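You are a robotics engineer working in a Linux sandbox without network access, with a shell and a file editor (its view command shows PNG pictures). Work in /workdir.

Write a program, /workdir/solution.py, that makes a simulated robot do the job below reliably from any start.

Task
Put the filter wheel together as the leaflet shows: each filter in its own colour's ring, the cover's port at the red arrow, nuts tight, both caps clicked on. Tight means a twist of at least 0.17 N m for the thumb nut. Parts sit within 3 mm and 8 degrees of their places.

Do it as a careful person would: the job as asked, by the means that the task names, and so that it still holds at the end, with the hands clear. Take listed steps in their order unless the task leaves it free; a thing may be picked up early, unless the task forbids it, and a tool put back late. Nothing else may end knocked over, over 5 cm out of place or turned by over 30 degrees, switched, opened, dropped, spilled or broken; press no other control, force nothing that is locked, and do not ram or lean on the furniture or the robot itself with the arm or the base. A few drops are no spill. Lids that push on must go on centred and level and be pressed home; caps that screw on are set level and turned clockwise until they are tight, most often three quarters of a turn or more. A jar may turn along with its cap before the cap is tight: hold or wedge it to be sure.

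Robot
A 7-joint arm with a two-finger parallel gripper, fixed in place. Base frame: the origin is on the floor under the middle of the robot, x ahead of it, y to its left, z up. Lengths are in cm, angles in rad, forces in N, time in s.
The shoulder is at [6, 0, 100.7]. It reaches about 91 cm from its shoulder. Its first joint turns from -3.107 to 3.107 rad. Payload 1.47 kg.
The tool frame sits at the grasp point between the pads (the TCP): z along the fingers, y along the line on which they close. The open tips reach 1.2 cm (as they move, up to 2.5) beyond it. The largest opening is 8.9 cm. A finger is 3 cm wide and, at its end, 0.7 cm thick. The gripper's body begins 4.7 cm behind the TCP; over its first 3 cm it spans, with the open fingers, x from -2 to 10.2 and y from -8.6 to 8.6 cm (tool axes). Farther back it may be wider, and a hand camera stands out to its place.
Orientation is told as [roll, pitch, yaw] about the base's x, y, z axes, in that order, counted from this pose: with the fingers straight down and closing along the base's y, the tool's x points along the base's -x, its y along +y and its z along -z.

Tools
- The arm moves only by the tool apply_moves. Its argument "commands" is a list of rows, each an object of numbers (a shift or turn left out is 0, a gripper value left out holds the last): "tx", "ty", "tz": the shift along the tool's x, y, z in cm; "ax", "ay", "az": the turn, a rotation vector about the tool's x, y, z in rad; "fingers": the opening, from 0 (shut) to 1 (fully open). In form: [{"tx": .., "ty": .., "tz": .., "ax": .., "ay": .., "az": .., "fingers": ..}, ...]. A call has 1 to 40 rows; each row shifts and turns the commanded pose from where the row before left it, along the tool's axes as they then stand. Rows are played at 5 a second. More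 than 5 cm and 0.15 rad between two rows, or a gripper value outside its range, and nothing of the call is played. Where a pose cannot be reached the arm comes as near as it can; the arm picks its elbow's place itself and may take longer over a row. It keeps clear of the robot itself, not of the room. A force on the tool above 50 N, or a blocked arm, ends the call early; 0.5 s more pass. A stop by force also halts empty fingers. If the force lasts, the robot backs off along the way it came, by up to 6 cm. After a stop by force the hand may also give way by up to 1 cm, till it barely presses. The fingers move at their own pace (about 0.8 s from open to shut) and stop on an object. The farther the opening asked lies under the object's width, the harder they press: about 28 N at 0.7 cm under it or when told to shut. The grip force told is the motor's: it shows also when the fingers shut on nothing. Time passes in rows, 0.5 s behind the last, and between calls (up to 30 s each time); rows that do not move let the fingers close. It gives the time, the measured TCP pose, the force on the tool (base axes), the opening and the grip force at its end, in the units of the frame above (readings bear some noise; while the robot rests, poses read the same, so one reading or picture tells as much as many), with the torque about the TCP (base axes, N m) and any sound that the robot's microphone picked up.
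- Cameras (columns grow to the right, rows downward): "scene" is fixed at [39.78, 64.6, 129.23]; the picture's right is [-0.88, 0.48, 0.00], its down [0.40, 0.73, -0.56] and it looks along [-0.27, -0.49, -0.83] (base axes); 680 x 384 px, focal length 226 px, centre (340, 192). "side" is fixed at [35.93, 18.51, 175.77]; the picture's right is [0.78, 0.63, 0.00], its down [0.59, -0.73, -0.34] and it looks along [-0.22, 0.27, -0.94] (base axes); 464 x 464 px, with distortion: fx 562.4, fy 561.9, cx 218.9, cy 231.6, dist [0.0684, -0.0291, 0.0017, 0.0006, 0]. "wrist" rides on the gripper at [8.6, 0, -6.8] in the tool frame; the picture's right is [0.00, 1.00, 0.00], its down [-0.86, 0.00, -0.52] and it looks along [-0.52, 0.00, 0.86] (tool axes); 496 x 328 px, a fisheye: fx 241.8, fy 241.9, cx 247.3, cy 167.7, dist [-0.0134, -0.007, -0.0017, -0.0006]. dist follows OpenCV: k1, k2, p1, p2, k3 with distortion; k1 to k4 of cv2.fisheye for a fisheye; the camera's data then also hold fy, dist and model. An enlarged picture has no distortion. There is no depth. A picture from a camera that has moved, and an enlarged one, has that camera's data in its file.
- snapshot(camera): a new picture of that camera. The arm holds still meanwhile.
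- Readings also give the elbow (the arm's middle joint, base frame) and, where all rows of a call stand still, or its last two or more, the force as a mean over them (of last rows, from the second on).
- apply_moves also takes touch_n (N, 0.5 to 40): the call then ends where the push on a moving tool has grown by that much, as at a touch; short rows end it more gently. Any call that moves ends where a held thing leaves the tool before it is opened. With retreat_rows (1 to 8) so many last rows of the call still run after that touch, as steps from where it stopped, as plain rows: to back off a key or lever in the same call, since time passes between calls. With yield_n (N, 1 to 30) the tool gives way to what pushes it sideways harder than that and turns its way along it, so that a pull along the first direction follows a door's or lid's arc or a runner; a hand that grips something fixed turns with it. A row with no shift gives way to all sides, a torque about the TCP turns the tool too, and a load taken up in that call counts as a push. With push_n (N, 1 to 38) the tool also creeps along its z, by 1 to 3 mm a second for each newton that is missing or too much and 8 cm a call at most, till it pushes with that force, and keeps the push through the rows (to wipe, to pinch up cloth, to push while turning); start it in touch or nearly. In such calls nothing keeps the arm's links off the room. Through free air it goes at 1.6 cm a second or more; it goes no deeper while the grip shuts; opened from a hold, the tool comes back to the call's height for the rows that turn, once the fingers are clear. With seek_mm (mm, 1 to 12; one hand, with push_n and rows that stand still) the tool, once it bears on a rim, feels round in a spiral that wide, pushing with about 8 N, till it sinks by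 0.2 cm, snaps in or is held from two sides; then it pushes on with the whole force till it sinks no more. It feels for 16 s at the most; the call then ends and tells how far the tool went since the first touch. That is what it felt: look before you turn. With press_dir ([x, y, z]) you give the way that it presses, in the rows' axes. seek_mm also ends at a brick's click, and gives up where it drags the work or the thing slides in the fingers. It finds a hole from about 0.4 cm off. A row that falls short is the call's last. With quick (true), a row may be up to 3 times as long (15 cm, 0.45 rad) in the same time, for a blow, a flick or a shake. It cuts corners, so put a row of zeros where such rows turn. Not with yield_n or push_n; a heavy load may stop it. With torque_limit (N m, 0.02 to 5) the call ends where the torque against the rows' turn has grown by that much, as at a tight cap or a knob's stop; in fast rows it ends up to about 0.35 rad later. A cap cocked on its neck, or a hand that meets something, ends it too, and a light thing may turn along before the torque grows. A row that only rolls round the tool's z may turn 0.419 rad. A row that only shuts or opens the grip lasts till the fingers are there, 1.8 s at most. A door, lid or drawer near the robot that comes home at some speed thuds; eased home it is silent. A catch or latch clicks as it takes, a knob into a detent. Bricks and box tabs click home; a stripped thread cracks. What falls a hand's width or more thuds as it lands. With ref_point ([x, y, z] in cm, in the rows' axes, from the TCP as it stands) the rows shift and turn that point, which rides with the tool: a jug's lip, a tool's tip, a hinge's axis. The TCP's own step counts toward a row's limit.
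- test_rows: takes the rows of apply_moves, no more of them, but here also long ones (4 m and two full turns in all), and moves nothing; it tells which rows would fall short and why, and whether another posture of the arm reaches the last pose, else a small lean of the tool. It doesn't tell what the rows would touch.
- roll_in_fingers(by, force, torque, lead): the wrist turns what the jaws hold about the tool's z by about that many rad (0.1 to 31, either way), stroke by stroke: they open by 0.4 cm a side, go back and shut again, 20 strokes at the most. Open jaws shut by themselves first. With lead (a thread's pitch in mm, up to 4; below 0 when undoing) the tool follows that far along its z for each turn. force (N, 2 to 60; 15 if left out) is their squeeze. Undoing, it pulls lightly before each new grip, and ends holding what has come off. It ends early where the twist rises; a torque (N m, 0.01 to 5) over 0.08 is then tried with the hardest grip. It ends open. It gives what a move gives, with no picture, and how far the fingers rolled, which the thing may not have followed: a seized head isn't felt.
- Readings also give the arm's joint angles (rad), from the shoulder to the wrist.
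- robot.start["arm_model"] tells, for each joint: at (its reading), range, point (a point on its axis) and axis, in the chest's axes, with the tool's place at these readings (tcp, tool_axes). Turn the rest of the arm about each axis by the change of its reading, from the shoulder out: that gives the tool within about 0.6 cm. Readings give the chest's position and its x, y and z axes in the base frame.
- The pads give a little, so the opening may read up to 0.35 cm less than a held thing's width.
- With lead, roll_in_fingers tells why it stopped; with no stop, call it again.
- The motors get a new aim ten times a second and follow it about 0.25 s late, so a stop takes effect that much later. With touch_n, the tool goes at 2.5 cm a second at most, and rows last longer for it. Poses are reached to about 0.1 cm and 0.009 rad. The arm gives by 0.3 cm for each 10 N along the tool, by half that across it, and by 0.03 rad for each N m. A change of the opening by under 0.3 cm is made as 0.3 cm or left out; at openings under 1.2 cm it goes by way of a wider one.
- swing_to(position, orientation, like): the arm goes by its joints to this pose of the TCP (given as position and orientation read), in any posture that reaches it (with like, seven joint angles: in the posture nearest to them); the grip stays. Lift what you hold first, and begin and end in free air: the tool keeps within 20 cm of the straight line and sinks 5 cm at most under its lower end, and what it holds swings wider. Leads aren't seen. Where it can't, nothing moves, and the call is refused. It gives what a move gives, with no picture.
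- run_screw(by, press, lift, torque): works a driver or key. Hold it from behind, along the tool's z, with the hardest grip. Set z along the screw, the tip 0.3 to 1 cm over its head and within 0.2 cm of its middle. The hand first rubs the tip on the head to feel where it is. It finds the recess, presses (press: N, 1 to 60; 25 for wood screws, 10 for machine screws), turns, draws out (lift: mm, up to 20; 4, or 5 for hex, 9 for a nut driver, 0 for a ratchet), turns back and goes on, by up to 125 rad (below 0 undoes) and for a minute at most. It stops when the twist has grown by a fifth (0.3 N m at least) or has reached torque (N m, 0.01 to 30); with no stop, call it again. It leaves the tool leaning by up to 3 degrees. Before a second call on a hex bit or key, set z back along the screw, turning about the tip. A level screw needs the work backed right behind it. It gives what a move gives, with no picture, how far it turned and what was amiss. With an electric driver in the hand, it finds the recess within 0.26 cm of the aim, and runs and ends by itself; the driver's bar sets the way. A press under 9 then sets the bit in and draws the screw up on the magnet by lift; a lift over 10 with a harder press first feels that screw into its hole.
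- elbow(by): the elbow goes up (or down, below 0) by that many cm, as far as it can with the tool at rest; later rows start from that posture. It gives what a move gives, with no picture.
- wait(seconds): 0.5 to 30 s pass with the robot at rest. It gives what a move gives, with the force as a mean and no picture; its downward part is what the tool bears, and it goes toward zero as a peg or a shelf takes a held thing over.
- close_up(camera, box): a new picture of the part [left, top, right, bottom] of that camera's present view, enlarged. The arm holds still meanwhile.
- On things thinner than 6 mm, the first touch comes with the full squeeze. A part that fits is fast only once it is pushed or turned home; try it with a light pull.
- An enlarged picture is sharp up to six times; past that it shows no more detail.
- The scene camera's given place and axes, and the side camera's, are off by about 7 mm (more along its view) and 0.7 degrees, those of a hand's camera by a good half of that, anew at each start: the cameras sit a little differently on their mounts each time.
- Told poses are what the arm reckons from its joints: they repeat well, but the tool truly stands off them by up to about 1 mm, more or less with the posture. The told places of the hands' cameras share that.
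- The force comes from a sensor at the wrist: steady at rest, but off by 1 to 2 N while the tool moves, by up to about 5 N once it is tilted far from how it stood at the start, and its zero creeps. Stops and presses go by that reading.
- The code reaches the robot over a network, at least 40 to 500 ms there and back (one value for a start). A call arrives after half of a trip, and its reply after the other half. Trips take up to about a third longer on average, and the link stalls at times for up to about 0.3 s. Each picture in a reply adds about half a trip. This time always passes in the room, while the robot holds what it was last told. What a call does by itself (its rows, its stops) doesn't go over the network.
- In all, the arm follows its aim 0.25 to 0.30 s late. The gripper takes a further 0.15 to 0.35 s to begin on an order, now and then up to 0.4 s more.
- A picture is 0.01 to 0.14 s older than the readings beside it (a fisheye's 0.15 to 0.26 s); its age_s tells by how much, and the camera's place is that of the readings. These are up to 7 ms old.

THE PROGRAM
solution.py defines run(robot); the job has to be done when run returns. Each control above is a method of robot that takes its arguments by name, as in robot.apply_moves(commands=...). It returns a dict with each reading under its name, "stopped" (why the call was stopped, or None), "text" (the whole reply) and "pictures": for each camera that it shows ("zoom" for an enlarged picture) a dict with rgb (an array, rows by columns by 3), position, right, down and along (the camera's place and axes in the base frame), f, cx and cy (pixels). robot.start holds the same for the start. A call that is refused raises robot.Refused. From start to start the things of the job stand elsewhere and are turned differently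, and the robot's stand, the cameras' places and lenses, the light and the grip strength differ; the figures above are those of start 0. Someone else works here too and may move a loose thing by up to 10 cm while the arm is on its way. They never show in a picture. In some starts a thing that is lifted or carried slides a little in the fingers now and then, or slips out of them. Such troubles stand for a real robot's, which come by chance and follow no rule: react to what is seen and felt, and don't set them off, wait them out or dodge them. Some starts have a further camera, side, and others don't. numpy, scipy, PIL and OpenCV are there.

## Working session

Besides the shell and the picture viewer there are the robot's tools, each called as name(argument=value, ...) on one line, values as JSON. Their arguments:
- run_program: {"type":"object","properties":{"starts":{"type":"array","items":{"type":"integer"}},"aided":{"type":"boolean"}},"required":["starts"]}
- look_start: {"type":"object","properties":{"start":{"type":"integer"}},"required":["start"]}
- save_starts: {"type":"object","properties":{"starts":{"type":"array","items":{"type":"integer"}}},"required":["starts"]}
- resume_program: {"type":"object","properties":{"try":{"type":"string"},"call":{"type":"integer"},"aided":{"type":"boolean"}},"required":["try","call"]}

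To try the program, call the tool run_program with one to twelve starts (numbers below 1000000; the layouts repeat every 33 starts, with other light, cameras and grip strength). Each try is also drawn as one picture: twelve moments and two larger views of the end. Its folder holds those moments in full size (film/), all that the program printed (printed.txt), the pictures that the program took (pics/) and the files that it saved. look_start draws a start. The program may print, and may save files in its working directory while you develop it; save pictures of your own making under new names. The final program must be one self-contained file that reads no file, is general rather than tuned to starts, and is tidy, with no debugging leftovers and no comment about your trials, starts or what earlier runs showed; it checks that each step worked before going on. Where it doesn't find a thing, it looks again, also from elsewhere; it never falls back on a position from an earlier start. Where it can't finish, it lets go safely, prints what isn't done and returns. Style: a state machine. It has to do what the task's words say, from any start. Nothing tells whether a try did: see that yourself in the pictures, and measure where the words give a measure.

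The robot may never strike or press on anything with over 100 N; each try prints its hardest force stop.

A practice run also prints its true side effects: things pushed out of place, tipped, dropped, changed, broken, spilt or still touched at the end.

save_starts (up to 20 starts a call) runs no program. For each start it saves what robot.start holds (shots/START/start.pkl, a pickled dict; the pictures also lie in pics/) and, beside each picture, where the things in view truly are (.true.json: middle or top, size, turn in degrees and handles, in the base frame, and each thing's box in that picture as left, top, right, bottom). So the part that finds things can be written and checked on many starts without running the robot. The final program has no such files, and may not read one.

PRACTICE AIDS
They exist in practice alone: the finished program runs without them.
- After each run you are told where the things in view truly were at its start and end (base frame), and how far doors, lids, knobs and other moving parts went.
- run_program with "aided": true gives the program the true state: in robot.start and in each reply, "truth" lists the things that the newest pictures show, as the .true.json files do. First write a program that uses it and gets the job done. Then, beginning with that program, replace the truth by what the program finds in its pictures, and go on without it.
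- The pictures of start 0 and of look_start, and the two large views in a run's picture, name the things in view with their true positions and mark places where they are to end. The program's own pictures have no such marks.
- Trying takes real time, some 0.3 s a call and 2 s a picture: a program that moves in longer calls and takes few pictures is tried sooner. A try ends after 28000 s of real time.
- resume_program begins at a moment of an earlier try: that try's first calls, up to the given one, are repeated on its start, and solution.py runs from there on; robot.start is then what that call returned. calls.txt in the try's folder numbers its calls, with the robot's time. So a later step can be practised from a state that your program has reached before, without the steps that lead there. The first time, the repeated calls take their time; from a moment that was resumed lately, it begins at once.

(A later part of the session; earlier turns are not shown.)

```bash
cd /workdir; cat src/40_arm.py src/50_bench.py
```

```text
# ----------------------------------------------------------------------- arm

class Trouble(Exception):
    """A step did not work out."""


class Arm:
    """Moves the tool between poses in the base frame, and keeps the arm's last reading."""

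    FULL_OPENING = 8.9
    SWIVEL = 0.5  # keeps the elbow away from the robot's mast
    SCATTER = 0.12  # cm; a miss this small is mostly chance, so only a third of it is made good

    def __init__(self, robot):
        self.robot, self.reading, self.model = robot, robot.start, robot.start["arm_model"]
        self.chest = Pose(robot.start["chest position"], np.array(robot.start["chest axes"]).T)
        self.shoulder = self.chest(self.model["point"][1])
        self.aim = self.tool
        self.asked_opening = self.opening

    @property
    def tool(self):
        return Pose(self.reading["position"],
                    Rotation.from_euler("xyz", self.reading["orientation"]).as_matrix() @ FINGERS_DOWN)

    @property
    def opening(self):
        return self.reading["grip_width"]

    @property
    def force(self):
        return np.array(self.reading.get("mean force", self.reading["wrist_force"]))

    def bearing(self, point):
        return np.arctan2(point[1] - self.shoulder[1], point[0] - self.shoulder[0])

    def reach(self, point):
        return np.linalg.norm((point - self.shoulder)[:2])

    def point(self, reach, bearing, z):
        return np.r_[self.shoulder[:2], z] + reach * heading(bearing)

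    def within(self, point, reach):
        return self.point(min(self.reach(point), reach), self.bearing(point), point[2])

    def forward(self, joints):
        """The tool's pose, and the elbow's swivel: how far it hangs to the right of the line to the wrist."""
        link, points = self.chest, []
        for point, axis, angle in zip(self.model["point"], self.model["axis"], joints - self.model["at"]):
            points.append(link(point))
            spin = turn(angle * unit(np.array(axis)))
            link = link @ Pose(point - spin @ point, spin)
        right = unit(np.cross(points[5] - points[1], UP))
        above = np.cross(right, unit(points[5] - points[1]))
        elbow = points[3] - points[1]
        return link @ Pose(self.model["tcp"], np.array(self.model["tool_axes"]).T), np.arctan2(elbow @ right, elbow @ above)

    def posture(self, pose, swivel):
        """Joint angles for a pose with the elbow at that swivel; the last one may lie beyond its range."""
        def error(joints):
            tool, now = self.forward(joints)
            return np.r_[(pose.p - tool.p) / 30, turn_of(pose.R @ tool.R.T), swivel - now]

        bearing = self.bearing(pose.p)
        joints = np.array([bearing - 0.5, 0.3, 0.6, 2.0, -0.2, 1.1, wrap(bearing - hand_yaw(pose) - np.pi)])
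        for _ in range(25):
            miss = error(joints)
            if np.abs(miss).max() < 2e-3:
                break
            slopes = np.array([(miss - error(joints + 1e-4 * axis)) / 1e-4 for axis in np.eye(7)]).T
            joints = joints + np.clip(np.linalg.solve(slopes.T @ slopes + 1e-3 * np.eye(7), slopes.T @ miss), -0.3, 0.3)
        return joints

    def roll_free_yaw(self, point):
        """The hand's yaw at which the last joint stands in the middle of its range, with the tool at `point`."""
        yaw = self.bearing(point) - np.pi
        return yaw + self.posture(hand_down(self.within(point, 65.0), yaw), self.SWIVEL)[6]

    def between(self, start, end, step, spin):
        """Poses from start to end, on an arc round the shoulder; the hand turns the way that its last joint allows."""
        a, b = hand_yaw(start), hand_yaw(end)
        twist = wrap(b - a)
        if abs(twist) > 0.3:
            middles = [self.roll_free_yaw(pose.p) for pose in (start, end)]
            twist = wrap(middles[1] - middles[0]) + wrap(b - middles[1]) - wrap(a - middles[0])
        lean = turn_of(turn(-twist * UP) @ end.R @ start.R.T)
        first, last = (np.array([self.reach(pose.p), self.bearing(pose.p), pose.p[2]]) for pose in (start, end))
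        length = np.linalg.norm((last - first) * [1, max(first[0], last[0]), 1])
        count = int(max(1, np.ceil(length / step), np.ceil((abs(twist) + np.linalg.norm(lean)) / spin)))
        return [Pose(self.point(*first + t * (last - first)), turn(t * twist * UP) @ turn(t * lean) @ start.R)
                for t in np.arange(1, count + 1) / count]

    def path(self, targets, step=4.0, spin=0.14, start=None):
        poses = [start or self.aim]
        for target in targets:
            poses += self.between(poses[-1], target, step, spin)
        return poses

    @staticmethod
    def rows(poses):
        steps = [a.inv @ b for a, b in zip(poses, poses[1:])]
        return [dict(zip(("tx", "ty", "tz", "ax", "ay", "az"), map(float, [*s.p, *turn_of(s.R)]))) for s in steps]

    def can_reach(self, *targets):
        poses = self.path(targets, step=15.0, spin=0.8)
        return "would fall short" not in self.robot.test_rows(commands=self.rows(poses[:41]))

    def note(self, reading, poses=()):
        """Keeps a reading, and the pose that the arm is now told to hold; True if it went through all the poses."""
        self.reading = reading
        complete = bool(poses) and not reading["stopped"] and "out of reach" not in reading["text"]
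        self.aim = poses[-1] if complete else self.tool
        if poses and "on the row's line" in reading["text"]:
            self.aim.R = min(poses, key=lambda pose: np.linalg.norm(pose.p - self.aim.p)).R
        return complete

    def move(self, *targets, opening=None, step=4.0, still=0, **options):
        """Goes through the targets; False if a touch, a force or the arm's reach ended that early."""
        poses = self.path(targets, step)
        poses += [poses[-1]] * still
        for first in range(0, len(poses) - 1, 40):
            rows = self.rows(poses[first:first + 41])
            if opening is not None:
                self.asked_opening = opening
                rows[0]["fingers"] = float(opening / self.FULL_OPENING)
            if not self.note(self.robot.apply_moves(commands=rows, **options), poses[first:first + 41]):
                return False
        return True

    def go(self, *targets, within=0.16, **options):
        """A move through free air that ends at rest, `within` cm of the last target by the arm's own reading."""
        for _ in range(4):
            if not self.move(*targets, still=3, **options):
                raise Trouble("the arm did not get there: " + str(self.reading["stopped"] or "out of reach"))
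            off = self.tool.p - self.aim.p
            askew = np.linalg.norm(turn_of(self.aim.R.T @ self.tool.R)) > 0.012
            chance = unit(off) * min(np.linalg.norm(off), self.SCATTER) * 2 / 3
            self.aim, targets = Pose(self.tool.p - chance, self.tool.R if askew else self.aim.R), targets[-1:]
            if np.linalg.norm(off[:2]) < within and abs(off[2]) < 0.16 and not askew:
                break

    def set_fingers(self, opening):
        self.asked_opening = opening
        self.note(self.robot.apply_moves(commands=[{"fingers": float(opening / self.FULL_OPENING)}, {"tz": 0.0}]), [self.aim])

    def swing(self, pose):
        """Goes by the joints into the working posture; False if there is no way."""
        orientation = Rotation.from_matrix(pose.R @ FINGERS_DOWN).as_euler("xyz")
        like = np.clip(self.posture(pose, self.SWIVEL), *np.array(self.model["range"]).T)
        try:
            return self.note(self.robot.swing_to(position=pose.p.tolist(), orientation=orientation.tolist(), like=like.tolist()), [pose])
        except self.robot.Refused:
            return False


class Camera:
    """Takes views with the hand's camera."""

    def __init__(self, arm):
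        self.arm, self.lens = arm, arm.robot.start["pictures"]["wrist"]
        self.told = arm.tool.inv @ camera_pose(self.lens)
        self.mount = Pose(self.told.p, self.told.R)

    def _view(self, picture):
        tool = Pose(self.arm.tool.p, camera_pose(picture).R @ self.told.R.T)
        return View(picture, tool, self.mount, [(hand_shape(self.arm.opening), tool)])

    def wide(self):
        return self._view(self.arm.robot.snapshot(camera="wrist")["pictures"]["wrist"])

    def close(self, points):
        """An enlarged view that holds those points, as far as they lie in the camera's sight."""
        size = np.array(self.lens["rgb"].shape[1::-1])
        rays = (self.arm.tool @ self.mount).inv(points)
        pixels = np.clip(to_pixels(self.lens, rays), size / 2 - [190, size[1] / 2], size / 2 + [190, size[1] / 2])
        middle, half = (pixels.max(0) + pixels.min(0)) / 2, np.maximum(np.ptp(pixels, axis=0) / 2 + 4, 35)
        box = np.r_[np.maximum(middle - half, 0), np.minimum(middle + half, size)]
        return self._view(self.arm.robot.close_up(camera="wrist", box=[int(v) for v in box])["pictures"]["zoom"])

    def over(self, point, height, yaw):
        """The tool's pose at which the camera looks straight down on `point`."""
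        axes = turn(yaw * UP) @ np.array([[0.0, 1, 0], [1, 0, 0], [0, 0, -1]])
        return Pose(point + height * UP, axes) @ self.mount.inv


# --------------------------------------------------------------------- bench

class Part:
    """A part of the kit, where it last rested, and whether it is taken to be there still."""

    def __init__(self, kind, pose, colour=None):
        self.kind, self.pose, self.colour = kind, pose, colour
        self.there, self.mounted = True, False

    @property
    def tipped(self):
        return self.pose.tilt > 0.15


class Bench:
    """What is known of the bench: its height, the parts, the leaflet, and the spots where things have stood."""

    def __init__(self):
        self.height, self.leaflet, self.parts, self.spots = None, None, [], []

    def all(self, kind):
        return [part for part in self.parts if part.kind is kind]

    def the(self, kind):
        return self.all(kind)[0]

    @property
    def known(self):
        return [part for part in self.parts if (self.the(BASE) if part.mounted else part).there]

    @property
    def mounted(self):
        return [part for part in self.parts if part.mounted]

    def lacks(self, kind):
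        return sum(part.there for part in self.all(kind)) < KIT[kind]

    def obstacles(self, *without):
        things = [(part.kind.shape, part.pose) for part in self.known if part not in without]
        return things + ([(LEAFLET, self.leaflet)] if self.leaflet else [])

    def clearance(self, points, *without):
        """For each point, how far it is from the nearest thing."""
        room = np.full(points.shape[:-1], np.inf)
        for shape, pose in self.obstacles(*without):
            room = np.minimum(room, shape.distance(pose.inv(points)))
        return room

    @property
    def top(self):
        """The height of the highest part."""
        return max([self.height + STUD_TOP] + [part.pose.p[2] + part.kind.height for part in self.parts])

    def assembly(self):
        """The base with all that is mounted on it, as it shows from above."""
        shape = sum((part.kind.shape.at(self.the(BASE).pose.inv @ part.pose) for part in self.mounted), BASE.shape + Shape())
        shape.rows = shape.rows[~shape.hides(shape.points, 100 * UP, -0.03)]
        return shape

    def note(self, kind, pose, colour=None):
        """Keeps a part that was seen: a new one, or one that has moved."""
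        loose = [part for part in self.all(kind) if not part.mounted]
        if len(self.all(kind)) < KIT[kind]:
            self.parts.append(Part(kind, pose, colour))
            self.spots.append(pose.p)
        elif loose:
            self.move(min(loose, key=lambda part: np.linalg.norm(part.colour - colour) if kind is FILTER else part.there), pose)

    def move(self, part, pose):
        """Sets a part's pose; what is mounted goes along with the base."""
        for other in self.mounted if part.kind is BASE else ():
            other.pose = pose @ part.pose.inv @ other.pose
        part.pose, part.there = pose, True

    def shift_assembly(self, by):
        self.move(self.the(BASE), self.the(BASE).pose.shifted(by))


class Scout:
    """Finds things with the hand's camera, and takes the hand across the bench without touching them."""

    LOOKOUT_RISE = 17.0  # of the camera, above the shoulder
    HEADROOM = 2.5  # above the highest part, for the empty hand
    CARRY_HEIGHT, CARRY_MARGIN = 2.0, 1.2  # of a load, above the bench and from other things

    def __init__(self, arm, camera, bench):
        self.arm, self.camera, self.bench = arm, camera, bench
        self.first_bearing = arm.bearing(arm.tool.p)

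    # ---- moving about

    def cruise_height(self, load=None):
        """The tool's height at which the fingers, or the points of its load, pass over every part."""
        hang = 2.5 if load is None else max(2.5, load[:, 2].max())
        return self.bench.top + self.HEADROOM + hang

    def detour(self, start, goal, outline):
        """Waypoints from start to goal that keep `outline` (tool's frame) off the leaflet."""
        if self.bench.leaflet is None:
            return [start, goal]
        inner = self.arm.point(42.0, (self.arm.bearing(start.p) + self.arm.bearing(goal.p)) / 2, max(start.p[2], goal.p[2]))
        ways = [[], [Pose(start.p, goal.R)], [Pose(goal.p, start.R)], [Pose(inner, start.R), Pose(inner, goal.R)]]

        def room(poses):
            return LEAFLET.distance(self.bench.leaflet.inv(np.concatenate([pose(outline) for pose in poses]))).min()

        enough = min(3.0, room([start, goal]) - 0.1)
        return [start, *max(ways, key=lambda way: min(enough, room(self.arm.path([*way, goal], 5.0, 0.3, start)))), goal]

    def route(self, goal, load=None, start=None):
        """Waypoints to `goal`: up, across, and no further down than the cruise height."""
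        ends = (pose.at_height(max(pose.p[2], self.cruise_height(load))) for pose in (start or self.arm.aim, goal))
        return self.detour(*ends, hand_outline(6.0) if load is None else np.r_[hand_outline(6.0), load])

    def low_route(self, goal, load):
        """Waypoints that carry a load close above the bench, rising only over what is in the way."""
        outline, start = np.r_[hand_outline(self.arm.opening), load], self.arm.aim
        floor = self.bench.height + self.CARRY_HEIGHT - (load @ start.R.T)[:, 2].min()
        heights = np.arange(floor, self.cruise_height(load), 0.5)
        first, *others = self.detour(start.at_height(floor), goal.at_height(floor), outline)
        poses, needs = self.arm.path(others, 2.0, start=first), []
        for pose in poses:
            points = pose.at_height(0)(outline[(outline @ pose.R.T)[:, 2] < 8]) + heights[:, None, None] * UP
            needs.append(np.max(heights[self.bench.clearance(points).min(1) < self.CARRY_MARGIN] + 0.5, initial=floor))
        needs[0], needs[-1] = max(needs[0], start.p[2]), max(needs[-1], goal.p[2])
        hill = np.minimum(np.maximum.accumulate(needs), np.maximum.accumulate(needs[::-1])[::-1])
        index = np.arange(len(poses))
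        ramps = (hill - 3.0 * np.maximum(np.abs(index[:, None] - index) - 1, 0)).max(1)
        return [pose.at_height(z) for pose, z in zip(poses, ramps)]

    def travel(self, goal, load=None, opening=None):
        self.arm.go(*self.route(goal, load), opening=opening)

    def take_posture(self):
        """High above the bench, swings the elbow to where it has room for all that follows."""
        arm, height = self.arm, self.arm.shoulder[2] + 6
        bearing = np.clip(arm.bearing(arm.tool.p), 0.0, 1.3)
        stage = hand_down(arm.point(46.0, bearing, height), bearing - np.pi)
        drawn_in = Pose(arm.within(arm.aim.p, 60.0), arm.aim.R)
        arm.move(drawn_in, drawn_in.at_height(max(height, arm.aim.p[2])), stage)
        arm.swing(stage)

    def hover(self, point, height, yaws=(0.0,)):
        """Stands the tool over a point, at the first of the yaws (from the roll-free one) that can be reached."""
        point = self.arm.within(point + height * UP, 64.0)
        for attempt in range(2):
            for yaw in yaws:
                goal = hand_down(point, self.arm.roll_free_yaw(point) + yaw)
                if self.arm.can_reach(*self.route(goal)):
                    return self.travel(goal)
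            if not attempt:
                self.take_posture()
        raise Trouble("the arm cannot get over that place")

    # ---- looking at one thing

    def fit_part(self, view, part, starts, slack, **options):
        return best_fit([view.behind(self.bench.obstacles(part))], part.kind.shape, starts, slack, **options)

    def confirm(self, part, near=False):
        """Takes a close look at where a part should rest and corrects its pose; False if it is not there.

        The arm's reckoning of height drifts across the bench, which only a look from `near` can mend.
        """
        pose, spin = part.pose, 0 if part.kind.is_round and not part.tipped else 0.05
        view = self.camera.close(pose(part.kind.outline))
        ray = view.camera.p - pose(part.kind.middle)
        ray = ray / ray[2]
        rises, give = (np.linspace(-0.4, 0.4, 9), 0.04) if near else ((0.0,), 0.3)
        for spread, enough in (((0.0,), 0.85), ((-0.4, 0.0, 0.4), 0.62)):
            starts = [pose.shifted([x, y, 0] + rise * ray) for x in spread for y in spread for rise in rises]
            result = self.fit_part(view, part, starts, (1, 1, give, 0, 0, spin), reaches=(0.35, 0.2, 0.12, 0.08, 0.05))
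            if result.support > enough:
                self.bench.move(part, result.pose if near else result.pose.shifted((pose.p - result.pose.p)[2] * ray))
                return True
        part.there = False
        return False

    # ---- searching

    def find_height(self, view):
        """Seeks the disc at all distances from the camera, which gives the bench's height."""
        rings = Shape()
        rings.rows = DISC.shape.rows[DISC.shape.points[:, 2] == DISC_TOP]
        yaws = np.radians(np.arange(0, 60, 10))
        shapes = [rings.at(upright((0, 0, 0), yaw)) for yaw in yaws]
        score, place, index = max((locate(view, shapes, view.camera.p - drop * UP, 0.7 * drop, 0.007 * drop)[0]
                                   for drop in 28 * 1.06 ** np.arange(15)), key=lambda peak: peak[0])
        if score > 0.45:
            pose = fit([view], DISC.shape, upright(place, yaws[index]), (2, 2, 3, 0, 0, 0.2), (0.6, 0.4, 0.3, 0.2)).pose
            result = fit([self.camera.close(pose(DISC.outline))], DISC.shape, pose, (1, 1, 1, 0, 0, 0.1))
            if result.support > 0.65:
                self.bench.height = result.pose.p[2]
                self.bench.note(DISC, result.pose)

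    def find_large(self, view, kind):
        """Seeks the base, the disc or the cover; the disc's yaw comes out only to a sixth of a turn."""
        shape, yaws = kind.shape, np.radians(np.arange(0, 60 if kind is DISC else 360, 6))
        if kind is BASE and self.bench.all(BASE):
            shape, yaws = self.bench.assembly(), self.bench.the(BASE).pose.yaw + np.radians(np.arange(-78, 80, 6))
        shapes = [shape.at(upright((0, 0, 0), yaw)) for yaw in yaws]
        centre = np.r_[view.camera.p[:2], self.bench.height]
        for score, place, index in locate(view, shapes, centre, 0.75 * (view.camera.p[2] - centre[2]), 0.4, 3):
            rough = fit([view], shape, upright(place, yaws[index]), (1, 1, 0.2, 0, 0, 0.1), (0.8, 0.5, 0.3, 0.2))
            if score > 0.3 and rough.support > 0.4 and rough.count > 0.4 * len(shape.points):
                result = fit([self.camera.close(rough.pose(kind.outline))], shape, rough.pose, (1, 1, 0.2, 0, 0, 0.1))
                if result.support > 0.65:
                    return self.bench.note(kind, result.pose.at_height(centre[2]))

    def identify(self, place):
        """Takes a close look at something round, and keeps it if it is one of the small parts."""
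        view = self.camera.close(place + 3 * DUST_CAP.outline).behind(self.bench.obstacles())
        starts = [Pose(place + [x, y, 0]) for x, y in ((0, 0), (0.3, 0), (-0.3, 0), (0, 0.3), (0, -0.3))]
        fits = {kind: best_fit([view], kind.shape, starts, (1, 1, 0.05, 0, 0, 0), reaches=(0.3, 0.2, 0.1)) for kind in SMALL}
        kind = max(fits, key=lambda kind: fits[kind].support * fits[kind].count ** 0.25)
        pose = fits[kind].pose.at_height(place[2])
        face = pose(0.91 * kind.radius * heading(np.linspace(0, 2 * np.pi, 60)) + kind.height * UP)
        if fits[kind].support > 0.7 and view.sees(face).mean() > 0.8:
            self.bench.note(kind, pose, own_tint(view.colours(face)))

    def find_small(self, view):
        circles = [Shape().rim(kind.radius, 1.3, count=40) for kind in SMALL]
        centre = np.r_[view.camera.p[:2], self.bench.height]
        drop = view.camera.p[2] - centre[2]
        for score, place, _ in locate(view, circles, centre, 0.75 * drop, drop / 260, 24):
            if score > 0.5 and self.bench.clearance(place + 0.5 * UP) > 0.5 and any(map(self.bench.lacks, SMALL)):
                self.identify(place)

    def find_stray(self, view, part):
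        """Seeks a small part that has left its place by its colour, however it lies and whatever it lies on."""
        bench, kind, eye = self.bench, part.kind, view.camera.p
        large = [other for other in bench.parts if not other.kind.is_round]
        centre = np.r_[eye[:2], bench.height]
        for score, place, _ in locate_colour(view, part.colour, kind.radius, centre, 0.8 * (eye - centre)[2], 6):
            sight = np.linspace(eye, place, 300)
            hit = sight[np.argmax((bench.clearance(sight) < 0) | (sight[:, 2] < bench.height + 0.01))]
            if score > 0.08 and bench.clearance(hit, *large) > 0.2:
                pose = self.examine(kind, hit + 0.9 * (eye - hit) / (eye - hit)[2])
                if pose and bench.clearance(pose(kind.middle), *large) > 0.3:
                    colours = view.colours(pose(kind.middle + 0.9 * (kind.outline - kind.middle)))
                    bench.note(kind, pose, own_tint(colours) if len(colours) else part.colour)
            if part.there:
                return

    def examine(self, kind, middle):
        """Looks closely at what may be a small part, and then from two sides; gives its pose, if it is one."""
        def look():
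            return self.camera.close(middle + Box([-1] * 3, [1] * 3).outline() * (kind.radius + 0.8))

        result, views = fit_any_way_up([look().behind(self.bench.obstacles())], kind, middle), []
        if result.support < 0.55:
            return None
        middle = result.pose(kind.middle)
        for yaw in (0.9, -0.9):
            self.hover(middle, 0.0, (yaw, 0.0))
            views.append(look().behind(self.bench.obstacles()))
        result = fit_any_way_up(views, kind, middle)
        pose = result.pose
        if kind is FILTER and pose.tilt > np.pi / 2:  # its two ends are alike
            pose = pose @ Pose(kind.height * UP, FINGERS_DOWN)
        if result.support > 0.65:
            return pose if pose.tilt > 0.15 else Pose(pose(kind.middle) - kind.middle)

    def find_leaflet(self, views):
        base, ring = self.bench.the(BASE).pose, heading(np.linspace(0, 2 * np.pi, 60))
        paper = np.concatenate([view.colours(base(7 * ring + BASE_TOP * UP)) for view in views])
        views = [view.behind(self.bench.obstacles()) for view in views]
        bench = np.concatenate([view.colours(base(14 * ring)) for view in views])
        score, pose = locate_leaflet(views, base.p, *(np.median(tint(colours), 0) for colours in (bench, paper)))
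        if score > 1.95:
            result = fit(views, LEAFLET, pose, (1, 1, 0, 0, 0, 0.03), (0.8, 0.6, 0.4, 0.3))
            self.bench.leaflet = result.pose if result.support > 0.5 else None

    def take_stock(self, views):
        """Seeks whatever the kit still lacks in the last of the wide views, taken from where the hand stands."""
        for kind in (BASE, DISC, COVER):
            if self.bench.lacks(kind):
                self.find_large(views[-1].behind(self.bench.obstacles()), kind)
        if self.bench.leaflet is None and not self.bench.lacks(BASE):
            self.find_leaflet(views)
        if any(len(self.bench.all(kind)) < KIT[kind] for kind in SMALL):
            self.find_small(views[-1].behind(self.bench.obstacles()))
        for part in self.bench.parts:
            if part.kind.is_round and not part.there:
                self.find_stray(views[-1], part)

    def survey(self):
        """Looks the bench over from high up, working outwards from what is known, until nothing is missing."""
        bench, arm, views = self.bench, self.arm, []
        for sweep, reach in enumerate((52.0, 59.0, 42.0)):
            bearings = [b for b in self.first_bearing + np.radians(np.arange(-150, 151, 30) + 10 * sweep) if abs(b) < 2.1]
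            left = list(bearings)
            while left and (any(map(bench.lacks, KIT)) or (bench.leaflet is None and len(views) < 6)):
                seen = [arm.bearing(spot) for spot in bench.spots]
                bearing = left.pop(int(np.argmin(np.abs(np.array(left) - np.mean(seen or [self.first_bearing])))))
                if len(seen) > 8 and np.abs(np.array(seen) - bearing).min() > 0.7:
                    continue
                lookout = self.camera.over(arm.point(reach, bearing, arm.shoulder[2]), self.LOOKOUT_RISE, bearing - np.pi / 2)
                way = Pose(arm.within(arm.aim.p, 60.0), arm.aim.R).at_height(max(arm.aim.p[2], lookout.p[2] - 4)), lookout
                if not arm.can_reach(*way):
                    continue
                arm.go(*way)
                views.append(self.camera.wide())
                if bench.height is None:
                    self.find_height(views[-1])
                    if bench.height is None:
                        continue
                    left = [b for b in bearings if b != bearing]
                self.take_stock(views)
        return not any(map(bench.lacks, KIT))

    def seek_near(self, place):
        """Seeks what is missing around a place, from three sides, and then all over the bench."""
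        for yaw in (0.0, 1.6, -1.6):
            self.hover(np.r_[place[:2], self.bench.height], 26.0, (yaw, 0.0))
            self.take_stock([self.camera.wide()])
            if not any(map(self.bench.lacks, KIT)):
                return True
        return self.survey()
```

```bash
cd /workdir; sed -n 1,300p src/60_job.py
```

```text
# ----------------------------------------------------------------------- job

class Step:
    """One part and its seat.

    `seat` is the part's final pose in the frame of `host`. The part meets it `mouth` cm higher, and goes in
    freely until it is `rest` cm short of it.
    """

    def __init__(self, name, part, host, seat, mouth, rest=0.0):
        self.name, self.part, self.host, self.seat, self.mouth, self.rest = name, part, host, seat, mouth, rest


class State(enum.Enum):
    SURVEY = enum.auto()
    READ_DISC = enum.auto()
    READ_BASE = enum.auto()
    APPROACH = enum.auto()
    GRASP = enum.auto()
    BRING_NEARER = enum.auto()
    TURN_OVER = enum.auto()
    CARRY = enum.auto()
    ALIGN = enum.auto()
    INSERT = enum.auto()
    PRESS = enum.auto()
    TAMP = enum.auto()
    START_NUT = enum.auto()
    TIGHTEN = enum.auto()
    CHECK = enum.auto()
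    FINISH_STEP = enum.auto()
    RECOVER = enum.auto()
    SEARCH = enum.auto()
    RETIRE = enum.auto()
    DONE = enum.auto()


def yellowness(colours):
    return tint(colours) @ [0.5, 0.87]


class Job:
    """The state machine. Each state is the method of its name, which returns the next state or raises Trouble."""

    ATTEMPTS = 12  # setbacks in one step before giving up
    TOUCH = 5.0  # N
    UPRIGHT_REACH = 69.5  # from the shoulder, with the fingers straight down
    MOST_LEAN = 1.26  # at which the wrist still clears the bench
    GIVE = 0.015  # cm for each N across the tool
    NUT_PITCH = 0.1
    NUT_TWISTS = (0.25, 0.215, 0.185)  # N m; the lower ones are for a grip that slips at the higher

    def __init__(self, robot):
        self.robot, self.arm, self.bench = robot, Arm(robot), Bench()
        self.camera = Camera(self.arm)
        self.scout = Scout(self.arm, self.camera, self.bench)
        self.state, self.steps, self.ring_colours = State.SURVEY, None, None
        self.take = None  # the tool's pose for the grip, in the part's frame
        self.hold = None  # the held part's pose in the tool's frame
        self.place_yaw, self.after_grasp = 0.0, State.CARRY
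        self.setbacks = self.misses = 0
        self.tamped = self.base_in_doubt = False

    def run(self):
        while self.state is not State.DONE:
            try:
                self.state = getattr(self, self.state.name.lower())()
            except (Trouble, self.robot.Refused) as trouble:
                print(f"{self.step.name if self.steps else 'looking round'}: {trouble}")
                self.state = State.DONE if self.state is State.RETIRE else self.set_back(State.RECOVER)
        left = ["all of it"] if self.steps is None else [step.name for step in self.steps]
        print("Not done: " + ", ".join(left) if left else "The filter wheel is put together.")

    def set_back(self, state):
        self.setbacks += 1
        return state if self.setbacks < self.ATTEMPTS else State.RETIRE

    @property
    def step(self):
        return self.steps[0]

    @property
    def part(self):
        return self.step.part

    @property
    def kind(self):
        return self.part.kind

    @property
    def seat(self):
        return upright(self.step.host.pose(self.step.seat.p), self.step.host.pose.yaw + self.step.seat.yaw)

    # ---- getting to know the kit

    def survey(self):
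        arm = self.arm
        self.scout.take_posture()
        for yaw in (0.0, 1.0, -1.0):
            arm.go(hand_down(arm.aim.p, hand_yaw(arm.aim) + yaw), opening=4.4)
            if calibrate_on_fingers(self.camera.close(arm.tool(finger_edges(arm.opening).points)), arm.opening):
                break
        if not self.scout.survey():
            print("Not found: " + ", ".join(kind.name for kind in KIT if self.bench.lacks(kind)))
            return State.RETIRE
        return State.READ_DISC

    def visit(self, part, height, yaws=(0.0, 1.0, -1.0)):
        """Stands over a part and confirms it there, seeking it first if it has moved."""
        for _ in range(3):
            self.scout.hover(part.pose.p, height, yaws)
            if self.scout.confirm(part):
                return
            if not self.scout.seek_near(part.pose.p):
                break
        raise Trouble(f"the {part.kind.name} is not to be found")

    def read_disc(self):
        """Turns the hand over the disc: that calibrates the camera and shows the pin hole and the rings' colours."""
        disc, views = self.bench.the(DISC), []
        self.visit(disc, 0.0)
        middle = hand_yaw(self.arm.aim)
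        for yaw in (-1.7, 0.0, 1.7):
            self.scout.travel(hand_down(disc.pose.p, middle + yaw))
            views.append(self.camera.close(disc.pose(DISC.outline)).behind(self.bench.obstacles(disc)))
        if fit(views[-1:], DISC.shape, disc.pose, (1, 1, 1, 0, 0, 0.1), (0.5, 0.35, 0.2, 0.1)).support < 0.6:
            raise Trouble("the disc is not where it was")
        result = calibrate_on_part(views, DISC.shape, disc.pose)
        if result.support < 0.7:
            raise Trouble("the views of the disc do not agree")
        self.bench.height = result.pose.p[2]
        disc.pose = self.turn_to_pin_hole(views, upright(result.pose.p, result.pose.yaw))
        for part in self.bench.parts:
            part.pose = part.pose.at_height(self.bench.height)
        paint = 1.73 * heading(np.linspace(0, 2 * np.pi, 40)) + DISC_TOP * UP
        self.ring_colours = [own_tint(np.concatenate([view.colours(disc.pose(paint + centre)) for view in views]))
                             for centre in RING_RADIUS * heading(RING_ANGLES)]
        return State.READ_BASE

    @staticmethod
    def turn_to_pin_hole(views, pose):
        """Of the six poses that fit the disc's rings, the one that fits the brass ring too."""
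        brass = 0.38 * heading(np.linspace(0, 2 * np.pi, 24)) + [PIN_RADIUS, 0, DISC_TOP]
        views = [view.behind([(Shape(DISC.shape.solids[1]), pose)]) for view in views]
        poses = [pose @ upright((0, 0, 0), angle) for angle in SIXTHS]
        scores = [yellowness(np.concatenate([view.colours(pose(brass)) for view in views])).sum() / (24 * len(views)) for pose in poses]
        if max(scores) < np.median(scores) + 0.1:
            raise Trouble("the disc's brass ring does not show")
        return poses[int(np.argmax(scores))]

    def read_base(self):
        """Finds the red arrow and the drive pin, and lays down the steps in the leaflet's order."""
        bench, base = self.bench, self.bench.the(BASE)
        arrow = np.array([(x, y, BASE_TOP) for x in (-0.15, 0, 0.15) for y in (-7.5, -7.3, -7.1)])
        pins = PIN_RADIUS * heading(SIXTHS) + (PLATE_TOP + np.linspace(0.2, 1.0, 5))[:, None, None] * UP
        arrow_scores = pin_scores = 0
        for yaw in (0.8, -0.8):
            self.visit(base, 19.0, (yaw, -yaw, 0.0))
            view = self.camera.close(base.pose(BASE.outline))
            arrow_scores += np.array([tint(view.colours(base.pose(arrow * [1, side, 1])))[:, 0].sum() for side in (1, -1)])
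            view = self.camera.close(base.pose(1.5 * DUST_CAP.outline + PLATE_TOP * UP))
            pin_scores += yellowness(view.sample(view.pixels(base.pose(pins)))).mean(0)
        if pin_scores.max() < np.median(pin_scores) + 0.15 or abs(arrow_scores[0] - arrow_scores[1]) < 0.5:
            raise Trouble("the base's drive pin or red arrow does not show")
        pin = SIXTHS[pin_scores.argmax()]
        if arrow_scores[1] > arrow_scores[0]:
            base.pose, pin = base.pose @ upright((0, 0, 0), np.pi), pin + np.pi

        disc, cover, filters = bench.the(DISC), bench.the(COVER), bench.all(FILTER)
        _, order = linear_sum_assignment([[np.linalg.norm(part.colour - ring) for part in filters] for ring in self.ring_colours])
        self.steps = [Step("disc onto the shaft", disc, base, upright(PLATE_TOP * UP, pin), SHAFT_TOP - PLATE_TOP),
                      Step("shaft cap", bench.the(SHAFT_CAP), disc, Pose(HUB_TOP * UP), 0.94, 0.24)]
        self.steps += [Step(f"filter {number + 1}", filters[index], disc, Pose(RING_RADIUS * heading(angle) + POCKET_FLOOR * UP), 0.52, 0.05)
                       for number, (index, angle) in enumerate(zip(order, RING_ANGLES))]
        self.steps += [Step("cover", cover, base, Pose(BASE_TOP * UP), 2.1)]
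        self.steps += [Step(f"thumb nut {number + 1}", nut, base, Pose((x, 0, BASE_TOP + COVER_TOP)), 0.9, 0.66)
                       for number, (nut, x) in enumerate(zip(bench.all(NUT), (POST_X, -POST_X)))]
        self.steps += [Step("dust cap", bench.the(DUST_CAP), cover, Pose(PORT + (PORT_TOP - 0.94) * UP), 0.94, 0.14)]
        self.setbacks = 0
        return State.APPROACH

    # ---- fetching a part

    def gripping(self, pose, yaw, lean=0.0):
        """The tool's pose that grips the part when that stands at `pose`; a leaning hand uses its fingers' lower corner."""
        kind, axes = self.kind, hand_down(pose.p, yaw, lean).R
        if not lean:
            return Pose(pose(kind.grip) + tip_depth(kind.width) * UP, axes)
        grip = 0.2 * UP if kind.is_round else kind.grip
        return Pose(pose(grip) + 0.5 * np.sin(lean) * UP, axes) @ Pose((1.0, 0, -tip_depth(kind.width)))

    def gripping_tipped(self, yaw, lean):
        """The grip on a tipped part, at the fingers' rear edge; it leans back only as far as leaves the pads enough to hold."""
        kind, pose, tips = self.kind, self.part.pose, tip_depth(self.kind.width)
        middle, outline = pose(kind.middle), pose(kind.outline)
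        grip = hand_down(middle, yaw, lean) @ Pose((1.4 - ((outline - middle) @ heading(yaw)).max(), 0, 0.6 - tips))
        grip = grip.raised(max(0, outline[:, 2].min() + 0.15 - grip(hand_outline(kind.width))[:, 2].min()))
        on_pads = np.mean(grip.inv(pose(kind.core))[:, 2] < tips - 0.3)
        return grip if on_pads > 0.4 or lean >= 0 else self.gripping_tipped(yaw, lean + 0.05)

    def awkwardness(self, grips, opening):
        """For each of the tool's poses at one place, how close it comes to other things or to the wrist's limit."""
        outline, middle = hand_outline(opening), self.arm.roll_free_yaw(grips[0].p)
        room = self.bench.clearance(np.array([grip.raised(0.6)(outline) for grip in grips]), self.part).min(1)
        rolls = np.abs([wrap(hand_yaw(grip) - middle) for grip in grips])
        return 12 * np.maximum(0.7 - room, 0) ** 2 + np.maximum(rolls - 1.3, 0) ** 2

    def upright_grips(self):
        """Ways to take the part and to seat it, the best first: the grip, and the hand's yaw at the seat."""
        kind, pose, seat = self.kind, self.part.pose, self.seat
        turns = np.radians(np.arange(0, 360, 10))
        take_yaws, place_yaws = pose.yaw + turns, seat.yaw + turns
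        grips = [self.gripping(pose, yaw) for yaw in take_yaws]
        take = self.awkwardness(grips, kind.width + 1.2)
        place = self.awkwardness([self.gripping(seat, yaw) for yaw in place_yaws], kind.width + 0.7)
        if kind is NUT:
            place = 2 * wrap(place_yaws - self.arm.roll_free_yaw(seat.p) - 2.0) ** 2  # leaves room to start the nut
        if kind is COVER:
            take = take + 12 * np.sin(turns) ** 2  # jaws that close towards its middle keep it level
        costs = take[:, None] + place + 0.05 * np.abs(wrap(take_yaws[:, None] - place_yaws))
        if not kind.is_round:
            costs = costs + 1e3 * (1 - np.eye(len(turns)))
        for _ in range(5):
            i, j = np.unravel_index(costs.argmin(), costs.shape)
            yield grips[i], place_yaws[j]
            costs = costs + 3 * (np.abs(wrap(turns - turns[i])) < 0.5)[:, None] + 3 * (np.abs(wrap(turns - turns[j])) < 0.5)

    def leaning_grips(self):
        """Ways to take a far part with the hand leaning outwards, the least lean first."""
        pose, turns = self.part.pose, np.radians(np.arange(-40, 41, 10))
        for lean in (0.2, 0.35, 0.5, 0.65, 0.8):
            grips = [self.gripping(pose, yaw, lean) for yaw in self.arm.bearing(pose.p) - np.pi + turns]
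            yield grips[np.argmin(self.awkwardness(grips, self.kind.width + 1.2) + 2 * turns ** 2)], None

    def righting_grips(self):
        """Ways to take a tipped part, best with its top towards the camera: laying the hand over then raises that."""
        pose = self.part.pose
        turns = np.radians(np.arange(0, 360, 15 if pose.tilt > 2.8 else 180))
        wrong_way = (turns == np.pi) * (pose.tilt < 2.8 and self.kind is not FILTER)
        for lean in (-0.3, 0.0, 0.3, 0.6):
            grips = [self.gripping_tipped(yaw, lean) for yaw in np.arctan2(-pose.R[1, 2], -pose.R[0, 2]) + turns]
            costs = self.awkwardness(grips, self.kind.width + 1.2) + 4 * wrong_way
            yield from ((grips[index], None) for index in np.argsort(costs)[:2] if costs[index] < 10)

    def plan(self):
        """Chooses a grip from which the arm can go on to the seat, or else stand the part up or bring it nearer."""
        arm, route, pose = self.arm, self.scout.route, self.part.pose
        grips, self.after_grasp = self.upright_grips, State.CARRY
        if self.part.tipped:
            grips, self.after_grasp = self.righting_grips, State.TURN_OVER
        elif arm.reach(pose(self.kind.grip)) > self.UPRIGHT_REACH:
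            grips, self.after_grasp = self.leaning_grips, State.BRING_NEARER
        for attempt in range(2):
            for grip, self.place_yaw in grips():
                onward = [grip.shifted(1.5 * heading(arm.bearing(grip.p)))]
                if self.after_grasp is State.CARRY:
                    goal = self.gripping(self.seat, self.place_yaw)
                    onward = [*route(goal, (grip.inv @ pose)(self.kind.outline), grip), goal]
                if arm.can_reach(*route(grip), grip, *onward):
                    self.take = pose.inv @ grip
                    return grip
            if not attempt:
                self.scout.take_posture()
        raise Trouble("no way to reach both the part and its seat")

    def approach(self):
        if not self.part.there:
            return State.SEARCH
        self.scout.travel(self.plan(), opening=self.kind.width + 1.2)
        if not self.scout.confirm(self.part):
            raise Trouble("the part is not where it was")
        return State.GRASP

    def holding(self):
        return self.arm.reading["grasp_force"] > 5 and -0.35 < self.arm.opening - self.kind.width < 0.25

    def check_hold(self):
        if not self.holding():
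            self.hold, self.part.pose = None, self.part.pose.shifted((self.arm.tool.p - self.part.pose.p) * [1, 1, 0])
            raise Trouble("the part has slipped out of the fingers")

    def grasp(self):
        """Lowers the fingers round the part, looks once more, shuts them, and lifts it a little."""
        arm, part = self.arm, self.part
        grip = part.pose @ self.take
        arm.go(grip.at_height(arm.aim.p[2]), grip.raised(0.7), touch_n=self.TOUCH, step=0.5)
        if not self.scout.confirm(part, near=True):
            raise Trouble("the part is not where it was")
        grip = part.pose @ self.take
        arm.move(grip.at_height(arm.aim.p[2]), grip, touch_n=self.TOUCH, step=0.2, still=3)
        if arm.tool.p[2] > grip.p[2] + 0.3:
            raise Trouble("the fingers met something on the way down")
        arm.set_fingers(self.kind.width - 1.0)
        if not self.holding():
            raise Trouble("the fingers did not close on the part")
        self.hold = arm.tool.inv @ part.pose
        self.hold.p[1] -= self.hold(self.kind.grip)[1]
        part.there, self.misses, self.tamped = False, 0, False
        lifted = arm.move(arm.aim.raised(1.0), touch_n=self.TOUCH + 2, step=0.25)
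        self.check_hold()
        if not lifted and np.linalg.norm(self.seat.inv(part.pose.p)[:2]) < 0.4:
```

```bash
cd /workdir; sed -n 300,600p src/60_job.py
```

```text
        if not lifted and np.linalg.norm(self.seat.inv(part.pose.p)[:2]) < 0.4:
            self.let_go(part.pose)  # it is fast on its seat already
            return State.TIGHTEN if self.kind is NUT else State.TAMP if self.kind.is_round else State.CHECK
        return self.after_grasp

    def let_go(self, pose):
        self.arm.set_fingers(self.kind.width + 0.7)
        self.bench.move(self.part, pose)
        self.hold = None

    def free_spots(self, lean):
        """The tool's poses that set the held part on the bench, the nearest free ones within easy reach first."""
        arm, bench, grip = self.arm, self.bench, self.hold(self.kind.grip)
        outline = np.r_[hand_outline(self.kind.width + 1.2), self.hold(self.kind.outline)]
        leans_out = lean is None and self.after_grasp is State.BRING_NEARER
        bulk = np.r_[outline, Box((-13, -5, -30), (0, 5, -19)).outline()] if leans_out else outline  # the wrist hangs low
        here, goals, costs = arm.aim(grip), [], []
        for place in np.concatenate([np.linspace(here, spot, 9)[1:] for spot in bench.spots] + [[here]]):
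            sideways = [hand_down(place, arm.bearing(place) + side, lean or 0.0) for side in (-np.pi / 2, np.pi / 2)]
            for hand in [Pose(place, arm.aim.R)] if lean is None else sideways:
                goal = hand @ Pose(-grip)
                goals.append(goal.raised(bench.height - goal(outline)[:, 2].min()))
                cramped = max(0, 2.0 - bench.clearance(goals[-1](bulk)).min())
                far = max(0, arm.reach(place) - self.UPRIGHT_REACH + (3 if lean is None else 11))
                costs.append(np.linalg.norm((place - here)[:2]) + 30 * (cramped + far) + 2 * np.linalg.norm(hand.R - arm.aim.R))
        return [goals[index] for index in np.argsort(costs)]

    def set_down(self, route, lean=None):
        """Sets the held part on a free spot, with the hand as it is or laid over to one side by `lean`."""
        arm, load = self.arm, self.hold(self.kind.outline)
        for goal in self.free_spots(lean)[:60:4]:
            way = route(goal, load)
            if arm.can_reach(*way, goal):
                break
        else:
            raise Trouble("no free spot can be reached")
        arrived = arm.move(*way, step=2.0)
        self.check_hold()
        if not arrived:
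            raise Trouble("the way to a free spot was cut short")
        arm.move(goal.at_height(arm.aim.p[2]), goal.raised(-1.2), touch_n=self.TOUCH - 1, step=0.3)
        self.check_hold()
        pose, stands = goal @ self.hold, not self.part.tipped
        self.let_go(upright(pose.p, pose.yaw).at_height(self.bench.height))
        self.part.there = stands

    def bring_nearer(self):
        self.set_down(self.scout.low_route)
        return self.set_back(State.APPROACH)

    def turn_over(self):
        """Sets a tipped part down turned towards upright, by a quarter turn at the most."""
        lean = np.arctan2(self.hold.R[0, 2], -self.hold.R[2, 2])
        self.set_down(self.scout.low_route, lean if -0.6 < lean < self.MOST_LEAN else self.MOST_LEAN)
        return self.set_back(State.RECOVER)

    def carry(self):
        route = self.scout.low_route(self.seating(self.step.mouth + 2.5), self.hold(self.kind.outline))
        arrived = self.arm.move(*route, step=2.1, still=3)
        self.check_hold()
        if not arrived:
            raise Trouble("the way to the seat was cut short")
        return State.ALIGN

    # ---- seating it

    def seating(self, lift):
        """The tool's pose that holds the part upright, `lift` cm above its seat."""
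        seat = self.seat
        if self.kind.is_round:
            seat = upright(seat.p, (hand_down(seat.p, self.place_yaw) @ self.hold).yaw)
        return seat.raised(lift) @ self.hold.inv

    def lift_of_part(self):
        """How far the held part is above its final place."""
        return self.seat.inv((self.arm.tool @ self.hold).p)[2]

    def measure_hold(self, view):
        """Finds how the part sits in the fingers, where it may have slid or turned."""
        kind, tool, free = self.kind, view.tool, not self.kind.is_round
        result = fit([view], kind.shape, tool @ self.hold, (0.03, 0.02, 0.08, 0.004, 0.004, 0.01 * free), (0.12, 0.08, 0.05), frame=tool.R)
        if result.support < 0.85:
            middle = Pose(self.hold(kind.grip))
            slides = itertools.product((-0.6, -0.3, 0, 0.3, 0.6), (-0.6, -0.3, 0, 0.3, 0.6, 0.9), (-0.1, 0, 0.1) if free else (0,))
            starts = [tool @ middle @ Pose((x, 0, z), turn(yaw * UP)) @ middle.inv @ self.hold for x, z, yaw in slides]
            slid = best_fit([view], kind.shape, starts, (0.3, 0.03 + 0.4 * free, 0.3, 0.004 + 0.02 * free, 0.05, 0.05 * free),
                            reaches=(0.25, 0.15, 0.08, 0.05), frame=tool.R)
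            result = slid if slid.support > result.support + 0.08 else result
        if result.support < 0.55:
            raise Trouble("it cannot be seen how the part sits in the fingers")
        self.hold = tool.inv @ result.pose

    def measure_seat(self, view):
        """Corrects the place of the assembly by what shows of it round the seat."""
        view = view.behind([(self.kind.shape, view.tool @ self.hold)])
        mark = self.bench.the(COVER) if self.kind is NUT else self.bench.the(DISC) if self.kind is COVER else self.step.host
        slack = (0.2, 0.2, 0.06, 0, 0, 0.03 if mark.kind is DISC else 0.002)
        result = self.scout.fit_part(view, mark, [mark.pose], slack, reaches=(0.25, 0.15, 0.08, 0.05))
        if result.count <= 30:
            return
        if result.support < 0.5:
            self.base_in_doubt = True
            raise Trouble("the seat is not where it was")
        off = result.pose.p - mark.pose.p
        if self.kind is NUT:  # the cover has play on the studs, so only a larger miss tells of them
            off = unit(off) * max(0, np.linalg.norm(off) - 0.25)
        self.bench.shift_assembly(off)
        mark.pose = Pose(mark.pose.p, result.pose.R)

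    def align(self):
        """Looks at the part and its seat together, and again from nearer, bringing the one straight above the other."""
        for lift, within in ((self.step.mouth + 1.2, 0.16), (self.step.mouth + 0.3, 0.05)):
            around = self.seat(self.kind.outline * [1.2, 1.2, 0] + 1.5 * unit(self.kind.outline * [1, 1, 0]))
            view = self.camera.close(np.r_[(self.arm.tool @ self.hold)(self.kind.outline), around])
            self.measure_hold(view)
            self.measure_seat(view)
            goal = self.seating(lift)
            try:
                self.arm.go(goal.at_height(max(goal.p[2], self.arm.aim.p[2])), goal, within=within, touch_n=self.TOUCH, step=0.5)
            finally:
                self.check_hold()
        return State.INSERT

    def insert(self):
        arm, step, rest = self.arm, self.step, self.step.rest
        if self.kind is FILTER:
            rest = max(rest, step.mouth - (self.hold.p[2] - tip_depth(arm.opening)))  # the fingertips meet the disc
            if rest > step.mouth - 0.15:
                raise Trouble("the filter sits too high in the fingers")
        deep_enough = rest + min(0.22, 0.6 * (step.mouth - rest))
        arm.move(self.seating(rest - 0.35), touch_n=self.TOUCH + 3 * (not self.kind.is_round), step=0.15)
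        if self.misses and self.holding() and (self.kind is NUT or self.lift_of_part() > deep_enough):
            arm.note(self.robot.apply_moves(commands=[{"tz": 0.0}] * 5, push_n=8, seek_mm=3))
        self.check_hold()
        if self.kind is NUT and self.lift_of_part() < step.mouth + 0.3:
            return State.START_NUT
        if self.lift_of_part() > deep_enough + 0.05 * self.misses:
            return self.try_again("the part does not go in")
        if self.kind in (SHAFT_CAP, DUST_CAP):
            return State.PRESS
        self.let_go(self.seat)
        return State.CHECK

    def try_again(self, reason):
        self.misses += 1
        self.arm.move(self.arm.aim.raised(max(0.0, self.step.mouth + 2.5 - self.lift_of_part())), step=0.5, still=3)
        self.check_hold()
        if self.misses > 2:
            raise Trouble(reason)
        return State.ALIGN

    def press(self):
        """Pushes a cap home while holding it, and listens for its click."""
        self.arm.move(self.arm.aim.raised(-1.0), touch_n=15, step=0.12)
        clicked = any(sound in str(self.arm.reading.get("heard")) for sound in ("snap", "click"))
        self.let_go(self.seat)
        return State.CHECK if clicked else State.TAMP

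    def tamp(self):
        """Presses a part home from above, with the shut fingertips."""
        arm = self.arm
        top = hand_down(self.seat.p + (self.kind.height + tip_depth(0.0)) * UP, self.place_yaw)
        above = max(arm.aim.p[2], top.p[2] + 2.0)
        arm.go(arm.aim.at_height(above), top.at_height(above), top.raised(2.0), step=1.0)
        arm.set_fingers(0.0)
        arm.move(top.raised(-1.3), touch_n=8 if self.kind is FILTER else 28, step=0.15)
        arm.go(top.raised(1.0), step=1.0)
        arm.set_fingers(self.kind.width + 0.7)
        self.tamped = True
        return State.CHECK

    def start_nut(self):
        """Turns the nut onto its stud without letting go, and makes sure by a light pull that it has caught."""
        arm, ease = self.arm, -0.06 * UP
        for _ in range(3):
            start = arm.aim.shifted(ease)
            axis = Pose((start @ self.hold).p)
            arm.move(*(axis @ upright(-angle / (2 * np.pi) * self.NUT_PITCH * UP, -angle) @ axis.inv @ start
                       for angle in np.arange(0, 1.41, 0.139)), still=3)
            ease = arm.force * [1, 1, 0] * self.GIVE
        arm.move(arm.aim.shifted(ease))
        if arm.move(arm.aim.raised(0.4), touch_n=4, step=0.08):
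            return self.try_again("the nut does not catch its thread")
        self.check_hold()
        self.step.seat.p[:2] = self.step.host.pose.inv((arm.tool @ self.hold).p)[:2]  # the nut shows where the stud is
        self.let_go(self.seat.raised(self.step.rest))
        return State.TIGHTEN

    def tighten(self):
        """Rolls the nut down until the twist rises twice running."""
        arm, twists, stops = self.arm, list(self.NUT_TWISTS), 0
        for _ in range(10):
            arm.go(arm.aim)
            pose = self.find_on_seat(0.02)
            lift = self.seat.inv(pose.p)[2]
            if stops == 2:
                if lift > 0.3:
                    raise Trouble("the nut jams on its way down")
                return State.FINISH_STEP
            grip = self.gripping(upright(pose.p), hand_yaw(arm.aim))
            arm.go(grip.at_height(max(grip.p[2], arm.aim.p[2])), grip, within=0.07, step=1.0)
            by = np.clip(2 * np.pi * lift / self.NUT_PITCH + 5, 7, 31)
            arm.note(self.robot.roll_in_fingers(by=float(by), force=15, torque=twists[0], lead=10 * self.NUT_PITCH))
            stops = stops + 1 if "twist" in str(arm.reading["stopped"]) else 0
            if not stops and lift < 0.14 and len(twists) > 1:
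                twists.pop(0)
        raise Trouble("the nut does not get tight")

    def find_on_seat(self, lean):
        """Looks for the part on or above its seat, if need be from other sides too, and gives its pose."""
        seat, kind, mouth = self.seat, self.kind, self.step.mouth
        for look in range(3):
            if look:
                self.scout.hover(seat.p, 0.0, (0.8 * (-1) ** look, 0.0))
            view = self.camera.close(np.r_[seat(kind.outline), seat.raised(mouth)(kind.outline)])
            for spread, play, enough in (((0.0,), 0.06, 0.8), ((-0.25, 0.0, 0.25), 0.15, 0.6)):
                starts = [seat.shifted(shift) for shift in itertools.product(spread, spread, np.arange(0, mouth + 0.1, 0.25))]
                slack = (play, play, 0.3, lean, lean, 0 if kind.is_round else 0.05)
                result = self.scout.fit_part(view, self.part, starts, slack, reaches=(0.2, 0.12, 0.08, 0.05))
                if result.support > enough:
                    self.bench.move(self.part, result.pose)
                    return result.pose
        self.part.pose, self.part.there = seat, False
        raise Trouble("the part is not on its seat")

    def check(self):
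        """Lifts the hand off the part and sees whether that sits in its place."""
        self.arm.go(self.arm.aim.at_height(self.gripping(self.seat, 0.0).p[2] + 3.0), step=1.0)
        off = self.seat.inv @ self.find_on_seat(0.04)
        may_tamp = self.kind.is_round and not self.tamped
        if may_tamp and (off.p[2] > 0.18 or off.tilt > 0.06):
            return State.TAMP
        if np.linalg.norm(off.p[:2]) > 0.25 or off.p[2] > 0.3 or off.tilt > 0.1 or (not self.kind.is_round and abs(off.yaw) > 0.08):
            raise Trouble("the part does not sit right")
        return State.FINISH_STEP

    def finish_step(self):
        self.part.pose = upright(self.part.pose.p, self.part.pose.yaw).at_height(self.seat.p[2])
        self.part.mounted, self.setbacks = True, 0
        self.steps.pop(0)
        return State.APPROACH if self.steps else State.RETIRE

    # ---- troubles and the end

    def clear_hand(self):
        """Puts back what the hand holds, and lifts it above all the parts."""
        if self.hold is not None and self.holding():
            self.set_down(self.scout.route)
        self.hold = None
        if self.steps and self.arm.asked_opening < self.kind.width:
            self.arm.set_fingers(self.kind.width + 1.2)
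        if self.bench.height is not None:
            self.arm.go(self.arm.aim.at_height(max(self.arm.aim.p[2], self.scout.cruise_height())), step=2.0)

    def recover(self):
        self.clear_hand()
        if self.steps is None:
            return State.SURVEY
        if self.base_in_doubt:
            self.visit(self.bench.the(BASE), 19.0)
            self.base_in_doubt = False
        return State.APPROACH

    def search(self):
        part = self.part
        if not self.scout.seek_near(part.pose.p) and not part.there:
            raise Trouble("the part is not to be found")
        if part.kind is DISC:
            self.visit(part, 0.0)
            part.pose = self.turn_to_pin_hole([self.camera.close(part.pose(DISC.outline))], part.pose)
        return State.APPROACH

    def retire(self):
        self.clear_hand()
        self.arm.go(Pose(self.arm.within(self.arm.aim.p, 60.0), self.arm.aim.R).raised(6.0))
        return State.DONE


def run(robot):
    Job(robot).run()
```

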